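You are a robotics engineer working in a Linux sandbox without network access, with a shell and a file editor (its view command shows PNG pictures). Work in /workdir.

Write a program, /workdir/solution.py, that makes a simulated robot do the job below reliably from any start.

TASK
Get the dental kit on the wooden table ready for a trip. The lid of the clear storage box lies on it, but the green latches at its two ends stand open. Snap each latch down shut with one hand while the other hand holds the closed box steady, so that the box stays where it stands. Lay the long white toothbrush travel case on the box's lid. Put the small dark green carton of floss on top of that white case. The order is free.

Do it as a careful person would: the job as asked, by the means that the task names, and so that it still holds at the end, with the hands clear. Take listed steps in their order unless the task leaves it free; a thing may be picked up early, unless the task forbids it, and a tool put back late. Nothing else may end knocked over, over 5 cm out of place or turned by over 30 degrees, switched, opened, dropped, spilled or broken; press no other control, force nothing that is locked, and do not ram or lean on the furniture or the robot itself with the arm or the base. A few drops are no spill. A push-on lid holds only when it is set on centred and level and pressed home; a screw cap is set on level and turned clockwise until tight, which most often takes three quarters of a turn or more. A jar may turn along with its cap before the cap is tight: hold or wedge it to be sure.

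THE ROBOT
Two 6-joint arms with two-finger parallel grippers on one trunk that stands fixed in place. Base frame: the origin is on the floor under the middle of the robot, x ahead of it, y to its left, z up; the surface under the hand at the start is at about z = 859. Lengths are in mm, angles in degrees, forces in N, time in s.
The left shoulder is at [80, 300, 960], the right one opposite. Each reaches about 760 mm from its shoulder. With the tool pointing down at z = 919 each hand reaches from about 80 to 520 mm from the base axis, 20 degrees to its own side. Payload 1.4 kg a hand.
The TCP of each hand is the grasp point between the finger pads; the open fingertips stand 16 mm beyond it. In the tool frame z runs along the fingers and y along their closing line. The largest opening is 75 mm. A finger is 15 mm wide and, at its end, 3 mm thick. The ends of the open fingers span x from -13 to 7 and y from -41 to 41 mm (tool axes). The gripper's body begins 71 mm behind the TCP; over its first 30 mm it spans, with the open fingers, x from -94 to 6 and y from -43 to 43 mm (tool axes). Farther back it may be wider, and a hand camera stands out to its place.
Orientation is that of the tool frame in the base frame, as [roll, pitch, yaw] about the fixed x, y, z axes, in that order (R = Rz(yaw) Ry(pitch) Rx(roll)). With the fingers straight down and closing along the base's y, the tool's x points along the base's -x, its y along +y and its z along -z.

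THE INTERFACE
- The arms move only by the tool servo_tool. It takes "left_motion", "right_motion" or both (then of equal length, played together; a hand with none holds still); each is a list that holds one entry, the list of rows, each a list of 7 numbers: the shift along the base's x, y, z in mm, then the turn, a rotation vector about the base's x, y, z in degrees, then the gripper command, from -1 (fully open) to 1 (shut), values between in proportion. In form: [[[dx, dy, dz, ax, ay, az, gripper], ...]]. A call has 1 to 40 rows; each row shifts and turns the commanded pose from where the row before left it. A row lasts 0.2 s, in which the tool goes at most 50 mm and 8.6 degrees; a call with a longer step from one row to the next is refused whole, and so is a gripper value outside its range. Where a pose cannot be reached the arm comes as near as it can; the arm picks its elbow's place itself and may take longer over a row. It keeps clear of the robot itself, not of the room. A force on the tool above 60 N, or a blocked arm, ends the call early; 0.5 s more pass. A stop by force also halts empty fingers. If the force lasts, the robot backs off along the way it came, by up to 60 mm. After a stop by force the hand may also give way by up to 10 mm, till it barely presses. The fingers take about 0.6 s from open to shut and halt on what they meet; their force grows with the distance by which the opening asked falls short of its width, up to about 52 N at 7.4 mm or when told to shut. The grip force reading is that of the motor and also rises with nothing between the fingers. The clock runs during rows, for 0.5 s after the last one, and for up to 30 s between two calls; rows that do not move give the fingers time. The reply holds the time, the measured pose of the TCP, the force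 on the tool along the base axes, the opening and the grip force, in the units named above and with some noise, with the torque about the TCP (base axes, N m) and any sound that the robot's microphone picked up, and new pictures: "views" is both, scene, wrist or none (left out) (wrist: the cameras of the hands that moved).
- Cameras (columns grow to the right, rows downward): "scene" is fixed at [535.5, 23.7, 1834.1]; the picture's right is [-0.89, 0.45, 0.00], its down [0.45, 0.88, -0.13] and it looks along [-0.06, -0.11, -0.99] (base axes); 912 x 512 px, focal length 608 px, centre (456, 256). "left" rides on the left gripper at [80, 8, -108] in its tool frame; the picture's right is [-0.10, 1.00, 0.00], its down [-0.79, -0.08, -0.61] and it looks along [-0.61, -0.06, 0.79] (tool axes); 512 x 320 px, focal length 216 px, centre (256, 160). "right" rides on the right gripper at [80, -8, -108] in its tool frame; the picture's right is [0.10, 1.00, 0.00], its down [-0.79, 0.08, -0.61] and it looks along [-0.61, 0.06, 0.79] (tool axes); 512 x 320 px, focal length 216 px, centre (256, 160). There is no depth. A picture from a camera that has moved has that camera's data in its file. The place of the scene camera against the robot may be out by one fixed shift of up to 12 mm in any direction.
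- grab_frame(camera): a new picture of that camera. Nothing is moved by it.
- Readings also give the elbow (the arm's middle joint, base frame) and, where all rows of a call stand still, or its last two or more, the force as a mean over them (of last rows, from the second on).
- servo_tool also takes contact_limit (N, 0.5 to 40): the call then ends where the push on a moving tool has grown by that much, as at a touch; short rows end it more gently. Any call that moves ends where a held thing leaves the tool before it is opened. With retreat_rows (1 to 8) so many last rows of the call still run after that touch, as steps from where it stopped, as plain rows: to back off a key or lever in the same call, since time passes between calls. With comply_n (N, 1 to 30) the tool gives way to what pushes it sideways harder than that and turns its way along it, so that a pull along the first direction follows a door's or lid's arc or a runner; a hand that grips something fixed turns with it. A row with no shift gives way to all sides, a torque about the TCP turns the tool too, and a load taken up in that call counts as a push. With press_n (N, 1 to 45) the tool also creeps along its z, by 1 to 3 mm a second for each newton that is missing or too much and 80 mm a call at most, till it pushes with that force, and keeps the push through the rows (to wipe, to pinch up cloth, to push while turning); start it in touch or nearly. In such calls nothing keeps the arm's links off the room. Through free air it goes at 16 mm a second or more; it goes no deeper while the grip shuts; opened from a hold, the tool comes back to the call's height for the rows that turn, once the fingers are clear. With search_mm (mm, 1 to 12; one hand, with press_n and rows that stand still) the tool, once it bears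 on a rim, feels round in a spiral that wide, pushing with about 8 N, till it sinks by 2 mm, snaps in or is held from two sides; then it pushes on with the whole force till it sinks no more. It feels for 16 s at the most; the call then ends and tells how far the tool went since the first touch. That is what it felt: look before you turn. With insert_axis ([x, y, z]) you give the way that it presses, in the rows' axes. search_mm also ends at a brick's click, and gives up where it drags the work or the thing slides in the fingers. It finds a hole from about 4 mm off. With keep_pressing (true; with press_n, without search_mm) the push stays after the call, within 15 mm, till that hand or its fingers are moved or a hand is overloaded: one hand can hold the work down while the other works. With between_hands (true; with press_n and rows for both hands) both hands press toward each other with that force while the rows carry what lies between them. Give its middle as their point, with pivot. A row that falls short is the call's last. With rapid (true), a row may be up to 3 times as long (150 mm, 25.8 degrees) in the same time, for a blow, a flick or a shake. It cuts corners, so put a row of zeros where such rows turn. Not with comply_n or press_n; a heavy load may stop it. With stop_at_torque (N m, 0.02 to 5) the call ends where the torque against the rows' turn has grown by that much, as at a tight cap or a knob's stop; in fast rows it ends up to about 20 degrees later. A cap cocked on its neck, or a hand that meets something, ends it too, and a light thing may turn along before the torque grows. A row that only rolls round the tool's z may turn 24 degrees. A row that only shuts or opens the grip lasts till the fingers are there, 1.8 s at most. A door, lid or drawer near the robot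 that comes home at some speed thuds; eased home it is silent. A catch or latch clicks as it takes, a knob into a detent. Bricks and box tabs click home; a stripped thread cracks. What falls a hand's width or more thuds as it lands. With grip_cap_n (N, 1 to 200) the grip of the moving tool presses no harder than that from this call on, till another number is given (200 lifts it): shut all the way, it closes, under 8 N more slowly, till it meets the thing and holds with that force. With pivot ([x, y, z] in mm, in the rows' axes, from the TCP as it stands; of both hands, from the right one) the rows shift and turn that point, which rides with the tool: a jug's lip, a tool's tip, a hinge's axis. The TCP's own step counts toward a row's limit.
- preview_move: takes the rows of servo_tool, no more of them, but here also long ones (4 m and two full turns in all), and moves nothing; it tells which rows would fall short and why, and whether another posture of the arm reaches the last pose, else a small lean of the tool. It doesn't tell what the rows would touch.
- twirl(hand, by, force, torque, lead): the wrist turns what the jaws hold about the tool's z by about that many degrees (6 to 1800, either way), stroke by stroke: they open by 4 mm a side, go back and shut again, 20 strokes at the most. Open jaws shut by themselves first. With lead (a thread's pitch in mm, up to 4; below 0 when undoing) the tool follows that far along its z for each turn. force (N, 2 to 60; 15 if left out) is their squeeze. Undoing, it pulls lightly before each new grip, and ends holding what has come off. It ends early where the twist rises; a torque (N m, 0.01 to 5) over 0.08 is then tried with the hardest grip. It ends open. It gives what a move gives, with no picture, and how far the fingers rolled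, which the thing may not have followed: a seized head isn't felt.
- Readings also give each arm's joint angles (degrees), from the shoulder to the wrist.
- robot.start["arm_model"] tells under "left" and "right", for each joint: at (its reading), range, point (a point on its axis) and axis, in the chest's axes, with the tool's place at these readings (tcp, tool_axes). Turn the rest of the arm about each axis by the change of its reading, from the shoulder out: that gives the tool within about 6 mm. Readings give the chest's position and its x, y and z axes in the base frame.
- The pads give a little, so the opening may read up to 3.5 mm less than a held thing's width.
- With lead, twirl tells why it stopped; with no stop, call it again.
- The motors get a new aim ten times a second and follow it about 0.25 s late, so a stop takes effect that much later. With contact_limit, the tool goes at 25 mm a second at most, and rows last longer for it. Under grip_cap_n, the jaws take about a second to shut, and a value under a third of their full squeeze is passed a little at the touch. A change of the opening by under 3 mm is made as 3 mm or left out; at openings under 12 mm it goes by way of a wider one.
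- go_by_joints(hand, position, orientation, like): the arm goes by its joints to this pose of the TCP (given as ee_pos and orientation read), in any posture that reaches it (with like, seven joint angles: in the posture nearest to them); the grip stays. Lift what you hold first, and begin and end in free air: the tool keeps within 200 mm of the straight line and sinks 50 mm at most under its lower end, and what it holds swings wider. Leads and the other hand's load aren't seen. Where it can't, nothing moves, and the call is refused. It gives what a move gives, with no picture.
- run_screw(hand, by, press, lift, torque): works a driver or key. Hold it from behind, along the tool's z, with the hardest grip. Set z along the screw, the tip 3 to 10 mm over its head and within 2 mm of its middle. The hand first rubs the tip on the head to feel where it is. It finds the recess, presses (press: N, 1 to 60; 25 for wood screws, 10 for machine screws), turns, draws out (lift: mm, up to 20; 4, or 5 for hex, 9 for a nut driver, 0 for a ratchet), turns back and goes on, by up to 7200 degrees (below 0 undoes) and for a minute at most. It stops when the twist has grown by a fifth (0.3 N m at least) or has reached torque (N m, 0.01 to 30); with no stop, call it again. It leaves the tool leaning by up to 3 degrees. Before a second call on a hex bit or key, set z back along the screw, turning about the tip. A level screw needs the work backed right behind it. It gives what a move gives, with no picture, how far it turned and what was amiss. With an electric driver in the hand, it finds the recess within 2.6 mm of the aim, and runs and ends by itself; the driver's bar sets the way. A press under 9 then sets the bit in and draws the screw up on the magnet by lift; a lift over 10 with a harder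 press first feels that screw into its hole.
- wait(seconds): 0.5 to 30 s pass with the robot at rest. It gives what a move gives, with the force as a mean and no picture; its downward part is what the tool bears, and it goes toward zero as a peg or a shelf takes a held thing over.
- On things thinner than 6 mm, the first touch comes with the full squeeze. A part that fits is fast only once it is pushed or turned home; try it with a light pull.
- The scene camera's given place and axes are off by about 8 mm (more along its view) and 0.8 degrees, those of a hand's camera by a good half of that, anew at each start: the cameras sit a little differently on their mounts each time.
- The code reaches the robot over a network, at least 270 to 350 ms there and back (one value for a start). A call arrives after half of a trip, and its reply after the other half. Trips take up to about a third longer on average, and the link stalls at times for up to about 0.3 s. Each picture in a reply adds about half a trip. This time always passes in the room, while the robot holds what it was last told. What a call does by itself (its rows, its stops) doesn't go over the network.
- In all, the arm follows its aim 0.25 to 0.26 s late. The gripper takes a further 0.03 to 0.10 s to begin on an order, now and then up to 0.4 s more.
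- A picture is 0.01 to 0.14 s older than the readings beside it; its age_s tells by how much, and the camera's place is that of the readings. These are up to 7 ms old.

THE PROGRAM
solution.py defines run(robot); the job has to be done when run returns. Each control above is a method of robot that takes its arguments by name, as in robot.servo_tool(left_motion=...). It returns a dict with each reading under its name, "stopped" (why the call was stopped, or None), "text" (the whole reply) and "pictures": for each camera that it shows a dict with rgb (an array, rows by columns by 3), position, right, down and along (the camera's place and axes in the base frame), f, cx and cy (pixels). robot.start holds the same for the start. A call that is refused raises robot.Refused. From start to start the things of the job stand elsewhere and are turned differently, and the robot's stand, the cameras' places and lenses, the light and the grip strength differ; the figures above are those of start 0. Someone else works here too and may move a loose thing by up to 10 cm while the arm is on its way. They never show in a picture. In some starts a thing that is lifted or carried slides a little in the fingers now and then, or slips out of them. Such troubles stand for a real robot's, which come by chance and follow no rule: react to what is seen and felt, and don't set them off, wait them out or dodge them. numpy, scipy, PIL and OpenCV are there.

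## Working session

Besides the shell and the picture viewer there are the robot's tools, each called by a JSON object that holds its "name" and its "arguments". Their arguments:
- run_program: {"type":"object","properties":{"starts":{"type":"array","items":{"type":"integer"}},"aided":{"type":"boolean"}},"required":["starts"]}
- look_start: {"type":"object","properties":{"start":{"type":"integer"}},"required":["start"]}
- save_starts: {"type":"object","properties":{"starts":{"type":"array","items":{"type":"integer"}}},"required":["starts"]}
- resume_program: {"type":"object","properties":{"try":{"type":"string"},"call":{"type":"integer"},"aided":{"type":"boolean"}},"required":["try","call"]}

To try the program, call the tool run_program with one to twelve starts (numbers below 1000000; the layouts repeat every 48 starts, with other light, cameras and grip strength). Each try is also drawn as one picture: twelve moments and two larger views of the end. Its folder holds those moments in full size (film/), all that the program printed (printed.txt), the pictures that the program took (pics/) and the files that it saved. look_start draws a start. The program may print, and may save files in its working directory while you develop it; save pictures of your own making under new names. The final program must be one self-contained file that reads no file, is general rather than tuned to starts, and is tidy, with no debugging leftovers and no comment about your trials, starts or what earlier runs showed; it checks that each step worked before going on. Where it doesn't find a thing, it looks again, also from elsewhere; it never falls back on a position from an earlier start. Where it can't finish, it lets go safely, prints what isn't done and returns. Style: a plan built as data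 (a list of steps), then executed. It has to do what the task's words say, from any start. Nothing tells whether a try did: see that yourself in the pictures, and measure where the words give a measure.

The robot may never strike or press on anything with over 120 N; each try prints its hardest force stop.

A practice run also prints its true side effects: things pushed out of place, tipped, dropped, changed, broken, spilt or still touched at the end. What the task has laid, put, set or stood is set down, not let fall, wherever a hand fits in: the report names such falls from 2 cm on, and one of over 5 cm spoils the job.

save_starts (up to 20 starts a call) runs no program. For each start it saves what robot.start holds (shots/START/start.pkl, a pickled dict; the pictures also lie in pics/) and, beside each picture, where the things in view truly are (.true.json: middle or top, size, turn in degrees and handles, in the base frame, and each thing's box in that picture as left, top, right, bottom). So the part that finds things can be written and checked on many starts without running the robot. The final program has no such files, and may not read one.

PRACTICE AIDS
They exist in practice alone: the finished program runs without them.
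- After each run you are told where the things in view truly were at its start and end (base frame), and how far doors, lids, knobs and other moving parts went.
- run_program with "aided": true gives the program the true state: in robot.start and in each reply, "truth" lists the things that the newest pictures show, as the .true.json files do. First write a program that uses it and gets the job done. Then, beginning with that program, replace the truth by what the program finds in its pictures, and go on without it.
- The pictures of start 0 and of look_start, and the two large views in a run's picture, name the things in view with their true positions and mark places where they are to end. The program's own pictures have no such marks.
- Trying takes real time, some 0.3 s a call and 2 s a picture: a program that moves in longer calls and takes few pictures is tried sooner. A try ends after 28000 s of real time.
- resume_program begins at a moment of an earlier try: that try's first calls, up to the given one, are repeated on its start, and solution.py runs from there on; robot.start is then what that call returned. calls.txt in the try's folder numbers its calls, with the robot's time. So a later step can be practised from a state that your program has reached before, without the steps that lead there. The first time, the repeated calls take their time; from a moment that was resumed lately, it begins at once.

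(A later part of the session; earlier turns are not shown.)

```bash
cd /workdir && cat src/a_geom.py && cat src/c_motion.py
```

```text
"""Get the dental kit ready: shut both latches, lay the case on the lid, put the floss on the case.

One Kalman filter holds the places and sizes of the things together with the errors of the cameras
and the joints; it is fed by the outlines seen in the pictures. Hand poses are chosen by a search
over reach and clearance. Forces are made by commanding the soft joints beyond where they stand.
Units: mm, degrees, N.
"""
from contextlib import suppress
from dataclasses import dataclass, field
from itertools import product, takewhile

import cv2
import numpy as np
from scipy.spatial.distance import cdist
from scipy.spatial.transform import Rotation

PLAN = [
    dict(step="survey", goal="find the things"),
    dict(step="shut_latch", goal="snap the first latch shut", args=("latch A",)),
    dict(step="shut_latch", goal="snap the second latch shut", args=("latch B",)),
    dict(step="put", goal="lay the toothbrush case on the lid", args=("case", "box")),
    dict(step="put", goal="put the floss on the case", args=("floss", "case")),
    dict(step="withdraw", goal="take the hands clear and check the result"),
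]
ATTEMPTS, PASSES = 4, 2                               # of a step in a row, and through the plan

X, Y, Z = np.eye(3)
DOWN = np.diag([-1.0, 1.0, -1.0])
HANDS = ("left", "right")
OTHER = dict(left="right", right="left")

# First guesses (width, length, height), which the pictures then correct.
SIZES = dict(box=(160, 262, 81), lozenges=(24, 49.5, 41.5), floss=(29, 44, 19.3),
             case=(50.5, 194, 33), tester=(62, 89, 22))
TABLE_HEIGHT = 859
RAISED = dict(case=("box",), floss=("box", "case"))   # what a thing may lie on, besides the table
LEEWAY = dict(box=(38, 30, 200), case=(0, 55, 200))   # for what is set on a thing: across, along, turn
GRIP_FORCE = dict(case=16, floss=4)
DETENT_PUSHES = (4, 6, 9)                             # on an open latch, one after the other till it gives
# On a folded latch till it clicks: the force, and the share of the widest lead that it may take.
# The first one lasts; the robot itself ends the last one.
PUSHES = ((8, 0.65), (18, 1), (26, 1), (33, 1), (40, 1), (46, 1), (52, 1.35))
PUSH_DEPTHS = (20, 23)                                # below its hinge, for a level and for an upright finger
LATCH_END = {"latch A": 1, "latch B": -1}
HINGE_INSET = (3.4, 4.0)                              # from the lid's end and from its top
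LATCH_PLATE = ((-38.7, -2.5, 5), (38.7, 26.5, 8.5))   # of an open latch, from its hinge's middle

# Sections of a finger in the tool frame: z, back x, front x, thickness.
FINGER = np.array([(16, -4.8, 5.9, 2), (8, -9.9, 5.6, 3.8), (0, -16.3, 5.3, 5.6), (-8, -22.1, 5, 7),
                   (-17, -28.4, 4.8, 10.2), (-26, -34.9, 4.7, 14.2), (-36, -43, 4.6, 18.5),
                   (-46, -60, 4.5, 22.8), (-58, -90, 5, 24)])
PARKED = np.array([-27, -15, 106, 72, 90, 0.0])       # joint angles of an arm that is out of the way
LOOKOUTS = [(500, 220), (520, -220), (650, 150), (680, -150), (420, 60), (420, -60), (520, 380), (520, -400)]
STIFFNESS = np.array([80, 80, 80, 10, 10, 10])        # of the joints, N m per radian
WIDEST_LEAD = (265, 54, 29.2)                         # of a command: shift, turn, one joint; more counts as blocked


class Trouble(Exception):
    """A step has not worked."""


# ---------------------------------------------------------------- geometry

def norm(v):
    return np.linalg.norm(v, axis=-1)


def unit(v):
    return v / (norm(v)[..., None] + 1e-9)


def over(value, limit=0):
    return np.maximum(value - limit, 0)


def ramp(value, zero, one):
    return np.clip((value - zero) / (one - zero), 0, 1)


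def rot(axis, degrees):
    """Rotation matrices about one unit axis."""
    angle, cross = np.radians(degrees)[..., None, None], np.cross(np.eye(3), axis)
    return np.eye(3) + np.sin(angle) * cross + (1 - np.cos(angle)) * (cross @ cross)


def spin(vector):
    """Rotation matrices of rotation vectors."""
    return Rotation.from_rotvec(np.radians(vector)).as_matrix()


def heading(v):
    return np.degrees(np.arctan2(v[..., 1], v[..., 0]))


def apply(axes, v):
    return (axes @ v[..., None])[..., 0]


def placed(points, origin, axes):
    """Points given in a frame, in that frame's parent."""
    return origin[..., None, :] + points @ np.swapaxes(axes, -1, -2)


def corners(low, high):
    return np.array([[x, y, z] for x in (low[0], high[0]) for y in (low[1], high[1])
                     for z in (low[2], high[2])], float)


def rounded_bar():
    """The toothbrush case at unit size: a rounded section and chamfered ends."""
    angle = np.radians(np.arange(7.5, 360, 15))
    x, z = (np.sign(v) * abs(v) ** (2 / 3.5) for v in (np.cos(angle), np.sin(angle)))
    return np.concatenate([np.c_[x * width, np.full(len(x), end * length), 0.5 + z * height] for end in (1, -1)
                           for width, length, height in ((0.5, 0.487, 0.5), (0.45, 0.5, 0.42))])


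BRICK = corners((-0.5, -0.5, 0), (0.5, 0.5, 1))
BAR = rounded_bar()


def block_distance(points, block):
    """Signed distance of points from a block, given as (middle of its foot, axes, size)."""
    origin, axes, size = block
    beyond = abs((points - origin) @ axes - Z * size / 2) - size / 2
    return norm(over(beyond)) + np.minimum(beyond.max(-1), 0)


def fingertip(finger):
    """In the tool frame: the tip of the shut fingers (0) or of one of the open ones (1, -1)."""
    return np.array([0.5, 38.5 * finger, 14])


def hand_balls(opening):
    """Groups of balls (x, y, z, radius) in the tool frame: two fingers, body, camera."""
    z, back, front, thick = FINGER.T
    radius = thick / 2
    fingers = [np.concatenate([np.c_[x, side * (opening / 2 + radius), z - 1, radius]
                               for x in (back + radius, front - radius)]) for side in (1, -1)]
    reach = max(opening / 2 + 12, 30)
    body = [(x, y, -76, 20) for x in (-8, -44, -80) for y in (-reach, 0, reach)] + [(-44, 0, -125, 38)]
    camera = [(15, 0, -122, 18), (50, 0, -122, 18), (88, 0, -119, 29)]
    return fingers + [np.array(body, float), np.array(camera, float)]


def minimise(cost, centre, spread, count=1500, rounds=8):
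    """Random search that breeds the best rows of parameters; returns the best row and its cost."""
    rng = np.random.default_rng(0)
    centre, spread = np.array(centre, float), np.array(spread, float)
    rows = np.vstack([centre, centre + spread * rng.uniform(-1, 1, (count, len(centre)))])
    costs = cost(rows)
    for k in range(rounds):
        best = np.argsort(costs)[:max(2, count // 60 >> k)]
        new = rows[rng.choice(best, count // 4)]
        new = new + rng.normal(size=new.shape) * spread * 0.2 * 0.68 ** k
        new = np.clip(new, centre - spread, centre + spread)
        rows, costs = np.vstack([rows[best], new]), np.r_[costs[best], cost(new)]
    return rows[costs.argmin()], costs.min()


class Arm:
    """Kinematics of one arm; all methods take stacks of joint angles or poses."""
    SHOULDER, UPPER, FOREARM, DROP = 20, 264, np.array([245, 0, 60.0]), 74
    TOOL = np.array([44, 0, 166.3])

    def __init__(self, hand, start):
        model = start["arm_model"][hand]
        points = np.array(model["point"]) + start["chest position"]
        self.side = 1 if hand == "right" else -1
        self.base = np.r_[points[0, :2], points[1, 2]]
        self.low, self.high = np.delete(model["range"], 2, 0).T
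        self.straight = np.degrees(np.arctan2(self.FOREARM[2], self.FOREARM[0]))
        self.low[2] = self.straight + 8

    def chain(self, q):
        """Shoulder, elbow, wrist joint, wrist centre and tool axes."""
        swing = rot(Z, self.side * q[..., 0])
        upper, fore, wrist = (swing @ rot(Y, q[..., 1:2 + k].sum(-1) - 90 * k) for k in range(3))
        shoulder = self.base + swing @ X * self.SHOULDER
        elbow = shoulder + upper @ Z * self.UPPER
        joint = elbow + fore @ self.FOREARM
        axes = wrist @ rot(X, self.side * (90 - q[..., 4])) @ rot(Z, -self.side * q[..., 5]) @ DOWN
        return shoulder, elbow, joint, joint - wrist @ Z * self.DROP, axes

    def pose(self, q):
        *_, centre, axes = self.chain(q)
        return centre + axes @ self.TOOL, axes

    def solve(self, tcp, axes):
        """Joint angles of a pose; beyond reach the elbow's angle goes on falling below its limit."""
        centre = tcp - axes @ self.TOOL - self.base
        swing = heading(centre)
        wrist = rot(Z, -swing) @ axes @ DOWN
        pitch = np.arctan2(wrist[..., 0, 2], wrist[..., 2, 2])
        lean, roll = np.arcsin(np.clip(wrist[..., 1, 2], -1, 1)), np.arctan2(wrist[..., 1, 0], wrist[..., 1, 1])
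        out = norm(centre[..., :2]) + self.DROP * np.sin(pitch) - self.SHOULDER
        up = centre[..., 2] + self.DROP * np.cos(pitch)
        upper, fore = self.UPPER, norm(self.FOREARM)
        cosine = (out ** 2 + up ** 2 - upper ** 2 - fore ** 2) / (2 * upper * fore)
        bend = np.arccos(np.clip(cosine, -1, 1)) - 2 * over(cosine, 1)
        lift = np.arctan2(out, up) - np.arctan2(fore * np.sin(bend), upper + fore * np.cos(bend))
        lift, bend, pitch, lean, roll = np.degrees(np.broadcast_arrays(lift, bend, pitch, lean, roll))
        bend = bend + self.straight
        return np.stack([self.side * swing, lift, bend, pitch - lift - bend + 180,
                         90 + self.side * lean, -self.side * roll], -1)

    def within_reach(self, q):
        """Joint angles that come as near as may be to those of a pose beyond reach."""
        return q + over(self.low[2] - 2 - q[..., 2:3]) * [0, -0.5, 1, -0.5, 0, 0]

    def pushing(self, q, tip, force):
        """The command under which a fingertip that is held at q pushes with this force."""
        tcp, axes = self.pose(q[..., None, :] + np.vstack([np.zeros(6), 0.01 * np.eye(6)]))
        tip = tcp + axes @ tip
        torque = (tip[..., 1:, :] - tip[..., :1, :]) @ force / np.radians(0.01) / 1000
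        return q + np.degrees(torque / STIFFNESS)

    def wind_up(self, q, tip, force):
        """The share of the widest allowed lead that this push takes."""
        command = self.pushing(q, tip, force)
        (tcp, axes), (aim, aim_axes) = self.pose(q), self.pose(command)
        turn = np.degrees(np.arccos(np.clip(((axes * aim_axes).sum((-1, -2)) - 1) / 2, -1, 1)))
        return (np.stack([norm(aim - tcp), turn, abs(command - q).max(-1)], -1) / WIDEST_LEAD).max(-1)

    def balls(self, q, hand):
        """Centres and radii of the hand's balls, followed by those along the arm."""
        shoulder, elbow, joint, centre, axes = self.chain(q)
        across = rot(Z, self.side * q[..., 0]) @ Y
        motor, arch = 64 * np.cross(across, unit(joint - centre)), 20 * np.cross(unit(joint - elbow), across)
        links = [centre, centre + motor, joint + 0.8 * motor, joint, *np.linspace(joint, elbow, 5)[1:4] + arch,
                 elbow, (elbow + shoulder) / 2]
        tool = placed(hand[:, :3], centre + axes @ self.TOOL, axes)
        return np.concatenate([tool, np.stack(links, -2)], -2), np.r_[hand[:, 3], 44, 40, 36, 46, 40, 42, 52, 55, 45]


# ---------------------------------------------------------------- choosing poses

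ROUGH_HAND = np.array([(0, 0, 4, 14), (-12, 0, -22, 28), (-22, 0, -66, 40), (-68, 36, -66, 34), (-68, -36, -66, 34),
                       (-44, 0, -122, 38), (40, 0, -122, 20), (88, 0, -119, 28)], float)
ELBOW_ROOM = np.r_[np.zeros(len(ROUGH_HAND) + 4), 10, 20, 30, 30, 20]   # which the robot keeps free of the other arm
TRUNK = np.array([20.0, 0, 700]), np.eye(3), np.array([240.0, 900, 220])
FIRM_PUSH = 32                         # the push on a latch that poses are chosen for
TIP_HALF = np.array([5.3, 1.5, 2])     # half the size of a fingertip
PICK_BACKOFF = (90, 35, 0)      # along the fingers: the far look, the near look, the grasp


def leaning(rows):
    """Tool axes from rows of (lean about x, lean about y, roll)."""
    return spin(rows[..., :3] * [1, 1, 0]) @ rot(Z, rows[..., 2]) @ DOWN


def latch_forces(outward, push, share=1):
    """The pushing and the holding hand's forces. The holder bears down hard, so that neither its own tip
    nor the box slides, and shares the push with the table."""
    hold, against = min(20 + 1.4 * push, 48), share * np.interp(push, (7, 30, 50), (0, 18, 27))
    return -push * (outward + 0.2 * Z), against * outward - np.sqrt(hold ** 2 - against ** 2) * Z


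@dataclass
class Latching:
    """How the hands share the work on a latch."""
    latch: str
    pusher: str
    holder: str
    finger: int                 # 0 for both together, 1 or -1 for one of the open ones
    push: np.ndarray            # the pusher's leaning and its shift along the hinge
    hold: np.ndarray            # the holder's leaning and its place from the hinge


class Planner:
    """Chooses true joint angles that reach a goal with room to spare."""

    def __init__(self, world):
        self.world, self.arms = world, world.arms
        self.wariness = 0       # further room between the arms

    def strain(self, hand, q, margin=8):
        """Cost of coming near the joints' limits."""
        arm, reading = self.arms[hand], q - self.world.joint_error(hand)
        left = np.minimum(reading - arm.low, arm.high - reading)
        return (0.1 * over(margin - left) ** 2 + 20 * over(-left)).sum(-1)

    def gaps(self, hand, q, balls, but=()):
        """The arm's distance from the table, from the robot's trunk and from each thing."""
        centres, radii = self.arms[hand].balls(q, balls)
        distances = [centres[..., 2] - self.world.top("table")]
        distances += [block_distance(centres, block) for block in (TRUNK, *self.world.obstacles(but).values())]
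        return np.stack([(distance - radii).min(-1) for distance in distances], -1)

    def arm_gap(self, hand, q, other_q):
        own, own_radii = self.arms[hand].balls(q, ROUGH_HAND)
        other, radii = self.arms[OTHER[hand]].balls(other_q, ROUGH_HAND)
        between = cdist(own.reshape(-1, 3), other.reshape(-1, 3)) - np.resize(radii + ELBOW_ROOM, other.size // 3)
        return (between.min(-1).reshape(own.shape[:-1]) - own_radii - ELBOW_ROOM).min(-1) - self.wariness

    def crowding(self, hand, q, balls, but=()):
        """Cost of a working pose near the table or near things; the fingertips may go nearer than the rest."""
        tips = balls[:, 2] > -20
        near, rest = self.gaps(hand, q, balls[tips], but), self.gaps(hand, q, balls[~tips], but)
        return (over(9 - near[..., 1:]) ** 2).sum(-1) + 0.5 * (over(12 - rest) ** 2).sum(-1)

    def load(self, hand, opening):
        """The balls of a hand together with points over what it holds."""
        balls = hand_balls(opening)
        for name, thing in self.world.things.items():
            if thing.support == hand:
                origin, axes, size = self.world.block(name)
                points = np.vstack([BRICK * size * [1, share, 1] for share in (0.15, 0.45, 0.75, 1)])
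                balls.append(np.c_[placed(points, origin, axes), np.zeros(len(points))])
< truncated lines 310-359 >
...hinge."""
        origin, axes = self.world.hinge(latch)
        tool = leaning(rows)[..., None, :, :]
        way = np.array([(0, 16, 30), (0, 16, 30), (0, 17, 10), (0, 16.5, -6), (0, 14, 3 - depth),
                        (0, LATCH_PLATE[1][2] - overshoot, -depth)])
        tips = origin + (way + rows[..., None, 3:] * X) @ axes.T
        tips[..., :1, :] += 22 * (Z - tool[..., 2])
        corner = fingertip(finger) - TIP_HALF * np.tanh(4 * axes[:, 1] @ tool)
        return self.arms[hand].solve(tips - apply(tool, corner), tool)

    def lid_touch(self, hand, latch, rows):
        """Joint angles that bring the shut fingertips down on the lid; rows: leaning and place from the hinge."""
        origin, axes = self.world.hinge(latch)
        tool = leaning(rows)[..., None, :, :]
        tips = origin + rows[..., None, 3:] @ axes.T[:2] + np.outer(np.array([40, 18, 0]) + HINGE_INSET[1] + 3, Z)
        return self.arms[hand].solve(tips - tool @ fingertip(0), tool)

    def touch_cost(self, hand, latch, finger, q, force):
        """Cost of strokes q that end with a fingertip, and nothing else, pushing on the box."""
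        arm, balls, tip = self.arms[hand], np.vstack(hand_balls(75 * abs(finger))), fingertip(finger)
        tcp, tool = arm.pose(q[:, -1])
        centres = placed(balls[:, :3], tcp, tool)
        origin, axes, size = self.world.block("box")
        tub, lid = (origin, axes, size - 10 * Y), (origin + (size[2] - 11) * Z, axes, np.r_[size[:2] + [10, 0], 11])
        from_box = np.minimum(block_distance(centres, tub), block_distance(centres, lid)) - balls[:, 3]
        from_latch = block_distance(centres, self.world.plate(latch, 0)) - balls[:, 3]
        higher = centres[..., 2] - (tcp + tool @ tip)[:, 2:]
        too_near = np.maximum(np.minimum(0.12 * norm(balls[:, :3] - tip) - 1, 10) - from_box,
                              np.minimum(0.2 * higher - 0.5, 10) - from_latch)
        return (self.strain(hand, q).max(-1) + 0.2 * self.strain(hand, arm.pushing(q[:, -1], tip, force), 3)
                + 100 * over(arm.wind_up(q[:, -1], tip, force), 0.7) ** 2
                + 3 * over(too_near).max(-1) ** 2 + 15 * (1 + tool[:, 2, 2])
                + self.crowding(hand, q[:, -1], balls, ("box", latch)))

    def latch_push(self, hand, latch, finger, other_q):
        """The best way for this finger to push a latch, leaving room for the other arm: cost and row."""
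        force = latch_forces(self.world.hinge(latch)[1][:, 1], FIRM_PUSH)[0]

        def cost(rows):
            q = self.latch_stroke(hand, latch, finger, rows)
            return (self.touch_cost(hand, latch, finger, q, force) + (rows[:, 3] / 12) ** 2 + 5 * abs(finger)
                    + 0.15 * over(50 - self.arm_gap(hand, q[:, ::5], other_q)).max(-1))

        return minimise(cost, np.zeros(4), [85, 85, 180, 24], 3000, 10)[::-1]

    def box_hold(self, hand, latch, line, other_q, other_aim):
        """The best way to hold the box against a push at this place along the hinge: cost and row.
        The other arm goes through other_q and is commanded as far as other_aim."""
        force = latch_forces(self.world.hinge(latch)[1][:, 1], FIRM_PUSH)[1]

        def cost(rows):
            q = self.lid_touch(hand, latch, rows)
            aim = self.arms[hand].pushing(q[:, -1], fingertip(0), force)
            return (self.touch_cost(hand, latch, 0, q, force) + 0.02 * over(20 - self.arm_gap(hand, aim, other_aim)) ** 2
                    + 0.3 * over(30 - self.arm_gap(hand, q[:, ::2], other_q)).max(-1) ** 2
                    + 1000 * over(abs(leaning(rows)[:, 2, 1]), 0.4) ** 2      # one fingertip alone would dig into the lid
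                    + ((rows[:, 3] - line) / 12) ** 2 + ((rows[:, 4] + 165) / 30) ** 2)

        return minimise(cost, [0, 0, 0, 0, -155], [65, 65, 180, 50, 65], 3000)[::-1]

    def latching(self, latch):
        """The best way to share a latch between the hands."""
        force, ways = latch_forces(self.world.hinge(latch)[1][:, 1], FIRM_PUSH)[0], []
        for pusher, holder in OTHER.items():
            unhindered = self.lid_touch(holder, latch, self.box_hold(holder, latch, 0, PARKED, PARKED)[1])[-1]
            (cost, push), finger = min(((self.latch_push(pusher, latch, finger, unhindered), finger)
                                        for finger in (0, 1, -1)), key=lambda way: way[0][0])
            stroke = self.latch_stroke(pusher, latch, finger, push)
            aim = self.arms[pusher].pushing(stroke[-1], fingertip(finger), force)
            hold_cost, hold = self.box_hold(holder, latch, push[3], stroke[[0, 2, -1]], aim)
            ways.append((cost + 0.5 * hold_cost, Latching(latch, pusher, holder, finger, push, hold)))
        return min(ways, key=lambda way: way[0])[1]

    def setting_down(self, hand, target, grip, rows, heights, tilt=0):
        """Joint angles that hold a thing at these heights over a target, its far side tilted up by so much.
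        grip: the thing's foot and axes in the tool frame; rows: (across, along, turn) on the target."""
        origin, axes, size = self.world.block(target)
        tool = rot(Z, heading(axes[:, 0]) + rows[..., 2]) @ np.swapaxes(grip[1], -1, -2)
        tool = rot(unit(np.cross(origin - self.arms[hand].base, Z)), tilt) @ tool
        tcp = origin + rows[..., :2] @ axes.T[:2] + size[2] * Z - apply(tool, grip[0])
        return self.arms[hand].solve(tcp[..., None, :] + np.outer(heights, Z), tool[..., None, :, :])

    def setting_cost(self, hand, name, target, grip, rows, balls):
        q = self.setting_down(hand, target, grip, rows, (30, 0))
        cost = self.strain(hand, q).max(-1) + self.crowding(hand, q[:, 1], balls[balls[:, 2] < -20], (name,))
        askew = abs((rows[:, 2] + 90) % 180 - 90)
        if target != "box":
            return cost + (askew / 25) ** 2 + (rows[:, 1] / 15) ** 2
        origin, axes, _ = self.world.block(target)
        from_other = norm((origin + rows[:, :2] @ axes.T[:2] - self.arms[OTHER[hand]].base)[:, :2])
        return (cost + (askew / 12) ** 2 + (rows[:, 0] / 10) ** 2 + (rows[:, 1] / 10) ** 2
                + (over(from_other, 540) / 20) ** 2)

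    def setting(self, hand, name, target):
        """The best row for setting down what the hand holds."""
        origin, axes, size = self.world.block(name)
        balls = np.vstack(hand_balls(min(abs(axes[1]) @ size + 20, 75)))
        return minimise(lambda rows: self.setting_cost(hand, name, target, (origin, axes), rows, balls),
                        [0, 0, 0], LEEWAY[target], 1000)[0]

    def lowering(self, hand, name, target, row, heights):
        """Joint angles that hold what is in the hand over its target, as level as the arm's reach allows."""
        tilts = np.arange(0, 12, 0.5)
        ways = self.setting_down(hand, target, self.world.block(name), row, heights, tilts)
        return ways[np.argmin(self.strain(hand, ways).max(-1) + tilts ** 2 / 2)]

    def grip(self, name, quarter, rows):
        """A thing's foot and axes in the tool frame, and the opening that goes round it.
        rows: (tilt about the closing line, roll and turn against the thing, shift along the thing)."""
        size = self.world.block(name)[2]
        tool = rot(Z, 90 * quarter + rows[..., 2]) @ rot(X, rows[..., 1]) @ rot(Y, rows[..., 0]) @ DOWN
        width = size[1 - quarter % 2]
        opening = min(width + 26, 75)
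        height = 4.5 + 5.5 * abs(tool[..., 2, 0]) + over(opening / 2 * abs(tool[..., 2, 1]), 2.5)
        middle = rows[..., 3:4] * Y * (size[1] > 70) + size[2] / 2 * Z
        tip = middle + tool[..., 2] * ((height - size[2] / 2) / tool[..., 2, 2])[..., None]
        axes = np.swapaxes(tool, -1, -2)
        return (FINGER[0, 0] * Z - apply(axes, tip), axes), opening

    def taking(self, hand, name, grip):
        """Joint angles that approach a thing and end with it at this place in the tool frame."""
        origin, axes, _ = self.world.block(name)
        tool = (axes @ np.swapaxes(grip[1], -1, -2))[..., None, :, :]
        return self.arms[hand].solve(origin - apply(tool, grip[0][..., None, :] + np.outer(PICK_BACKOFF, Z)), tool)

    def transfer(self, hand, name, target, quarter):
        """The best grasp from one side that also lets the hand set the thing on its target: cost and row."""
        def cost(rows):
            grip, opening = self.grip(name, quarter, rows)
            balls, q = np.vstack(hand_balls(opening)), self.taking(hand, name, grip)
            return (self.strain(hand, q).max(-1) + self.crowding(hand, q[:, 1:], balls, (name,)).max(-1)
                    + self.crowding(hand, q[:, 2], balls[balls[:, 2] < -70])
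                    + self.setting_cost(hand, name, target, grip, rows[:, 4:], balls)
                    + ((rows[:, :4] / [18, 150 / opening, 3, 12]) ** 2).sum(-1) + opening / 5)

        row, least = minimise(cost, np.zeros(7), [55, 22, 18, 60, *LEEWAY[target]], 2400, 10)
        return least, row


# ---------------------------------------------------------------- moving

class Body:
    """Drives the arms by joint angles; keeps the newest readings, and whether the last move made a click."""
    FRICTION = np.array([0.17, 0.73, 0.45, 0.32, 0.3, 0.24])    # degrees by which a moving joint trails

    def __init__(self, robot):
        self.robot, self.clicked = robot, False
        self.arms = {hand: Arm(hand, robot.start) for hand in HANDS}
        shots = self.read(robot.start)
        self.world = World(self.arms, shots)
        for hand in HANDS:
            self.world.observe(shots[hand])
        self.command, self.adrift = dict(self.joints), set()
        self.aim = dict.fromkeys(HANDS, 75)
        self.lead = {hand: np.zeros(6) for hand in HANDS}

    def read(self, reply):
        self.joints = {hand: np.delete(np.array(reply[hand + "_joint angles"], float), 2) for hand in HANDS}
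        self.openings = {hand: reply[hand + "_gripper_width"] for hand in HANDS}
        self.clicked |= any(line.startswith("heard") and "click" in line for line in reply["text"].splitlines())
        return {camera: Shot(camera, picture, self.joints, self.openings)
                for camera, picture in (reply.get("pictures") or {}).items()}

    def true(self, hand):
        return self.joints[hand] + self.world.joint_error(hand)

    def place(self, hand):
        return self.arms[hand].pose(self.true(hand))[0]

    def anchor(self, hand):
        """Rows are relative, so after a stop the commanded pose has to be made known again."""
        tcp, axes = self.arms[hand].pose(self.command[hand])
        try:
            reply = self.robot.go_by_joints(hand=hand, position=tcp.tolist(), like=np.insert(self.command[hand], 2, 0).tolist(),
                                            orientation=Rotation.from_matrix(axes).as_euler("xyz", degrees=True).tolist())
        except self.robot.Refused:
            return
        self.read(reply)
        if reply["stopped"]:
            self.command[hand] = self.joints[hand]
        else:
            self.adrift.remove(hand)

    def drive(self, commands, step=30, rest=0, and_back=False, **options):
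        """Send the hands through lists of commanded joint angles, by at most step mm a row, and rest for some rows."""
        for hand in sorted(self.adrift):
            self.anchor(hand)
        self.clicked = False
        paths = {hand: np.vstack([self.command[hand], np.clip(path, self.arms[hand].low - [0, 0, 4, 0, 0, 0] + 0.5,
                                                              self.arms[hand].high - 0.5)])
                 for hand, path in commands.items()}

        def rows(hand, q):
            tcp, axes = self.arms[hand].pose(q)
            turns = Rotation.from_matrix(axes[1:] @ np.swapaxes(axes[:-1], 1, 2)).as_rotvec()
            return np.c_[np.diff(tcp, axis=0), np.degrees(turns), np.full(len(turns), 1 - self.aim[hand] / 37.5)]

        def along(path, marks):
            return np.stack([np.interp(marks, np.arange(len(path)), column) for column in path.T], -1)

        count = len(next(iter(paths.values())))
        marks = np.linspace(0, count - 1, 20 * count - 19)
        fine = np.array([rows(hand, along(path, marks)) for hand, path in paths.items()])
        need = np.maximum(norm(fine[..., :3]) / step, norm(fine[..., 3:6]) / min(7.5, step / 2)).max(0)
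        run = np.r_[0, np.cumsum(need + 1e-9)]
        marks = np.interp(np.linspace(0, run[-1], int(run[-1]) + 2), run, marks)
        marks = np.r_[marks, [marks[-1]] * rest, marks[-2::-1] if and_back else []]
        for first in range(0, len(marks) - 1, 40):
            pieces = {hand: along(path, marks[first:first + 41]) for hand, path in paths.items()}
            reply = self.robot.servo_tool(**{hand + "_motion": [rows(hand, q).tolist()] for hand, q in pieces.items()},
                                          **options)
            shots = self.read(reply)
            if reply["stopped"] or "out of reach" in reply["text"]:
                self.command.update({hand: self.joints[hand] for hand in paths})
                self.adrift.update(paths)
                raise Trouble(f"a move ended early ({reply['stopped'] or 'out of reach'})")
            self.command.update({hand: q[-1] for hand, q in pieces.items()})
        return shots

    def follow(self, hand, path, step=30, within=None):
        """Move through true joint angles, then correct till within so many mm."""
        arm, correction = self.arms[hand], 0
        path = arm.within_reach(np.atleast_2d(path) - self.world.joint_error(hand))
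        for _ in range(3):
            commands, last = [], self.joints[hand]
            for q in path:
                moving = abs(q - last) > 0.08
                self.lead[hand] = lead = np.where(moving, np.sign(q - last) * self.FRICTION, self.lead[hand])
                commands += ([] if commands else [last + lead]) + [q + lead + correction]
                last = np.where(moving, q, last)
            self.drive({hand: commands}, step, rest=1)
            if within is None or norm(arm.pose(path[-1])[0] - arm.pose(self.joints[hand])[0]) < within:
                return
            path, correction = path[-1:], correction + 0.5 * (path[-1] - self.joints[hand])

    def pressing(self, hand, finger, force, utmost=0.65):
        """The command under which a fingertip pushes on what it touches, within this share of the widest lead."""
        arm, q, tip = self.arms[hand], self.joints[hand], fingertip(finger)
        return {hand: [arm.pushing(q, tip, force / max(1, arm.wind_up(q, tip, force) / utmost))]}

    def fingers(self, hand, opening, force=200):
        self.aim[hand] = min(opening, 75)
        self.drive({hand: [self.command[hand]]}, rest=3, grip_cap_n=force)

    def shoot(self, camera):
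        hand = camera if camera in HANDS else HANDS[0]
        return self.drive({hand: [self.command[hand]]}, views="wrist" if camera in HANDS else "scene")[camera]
```

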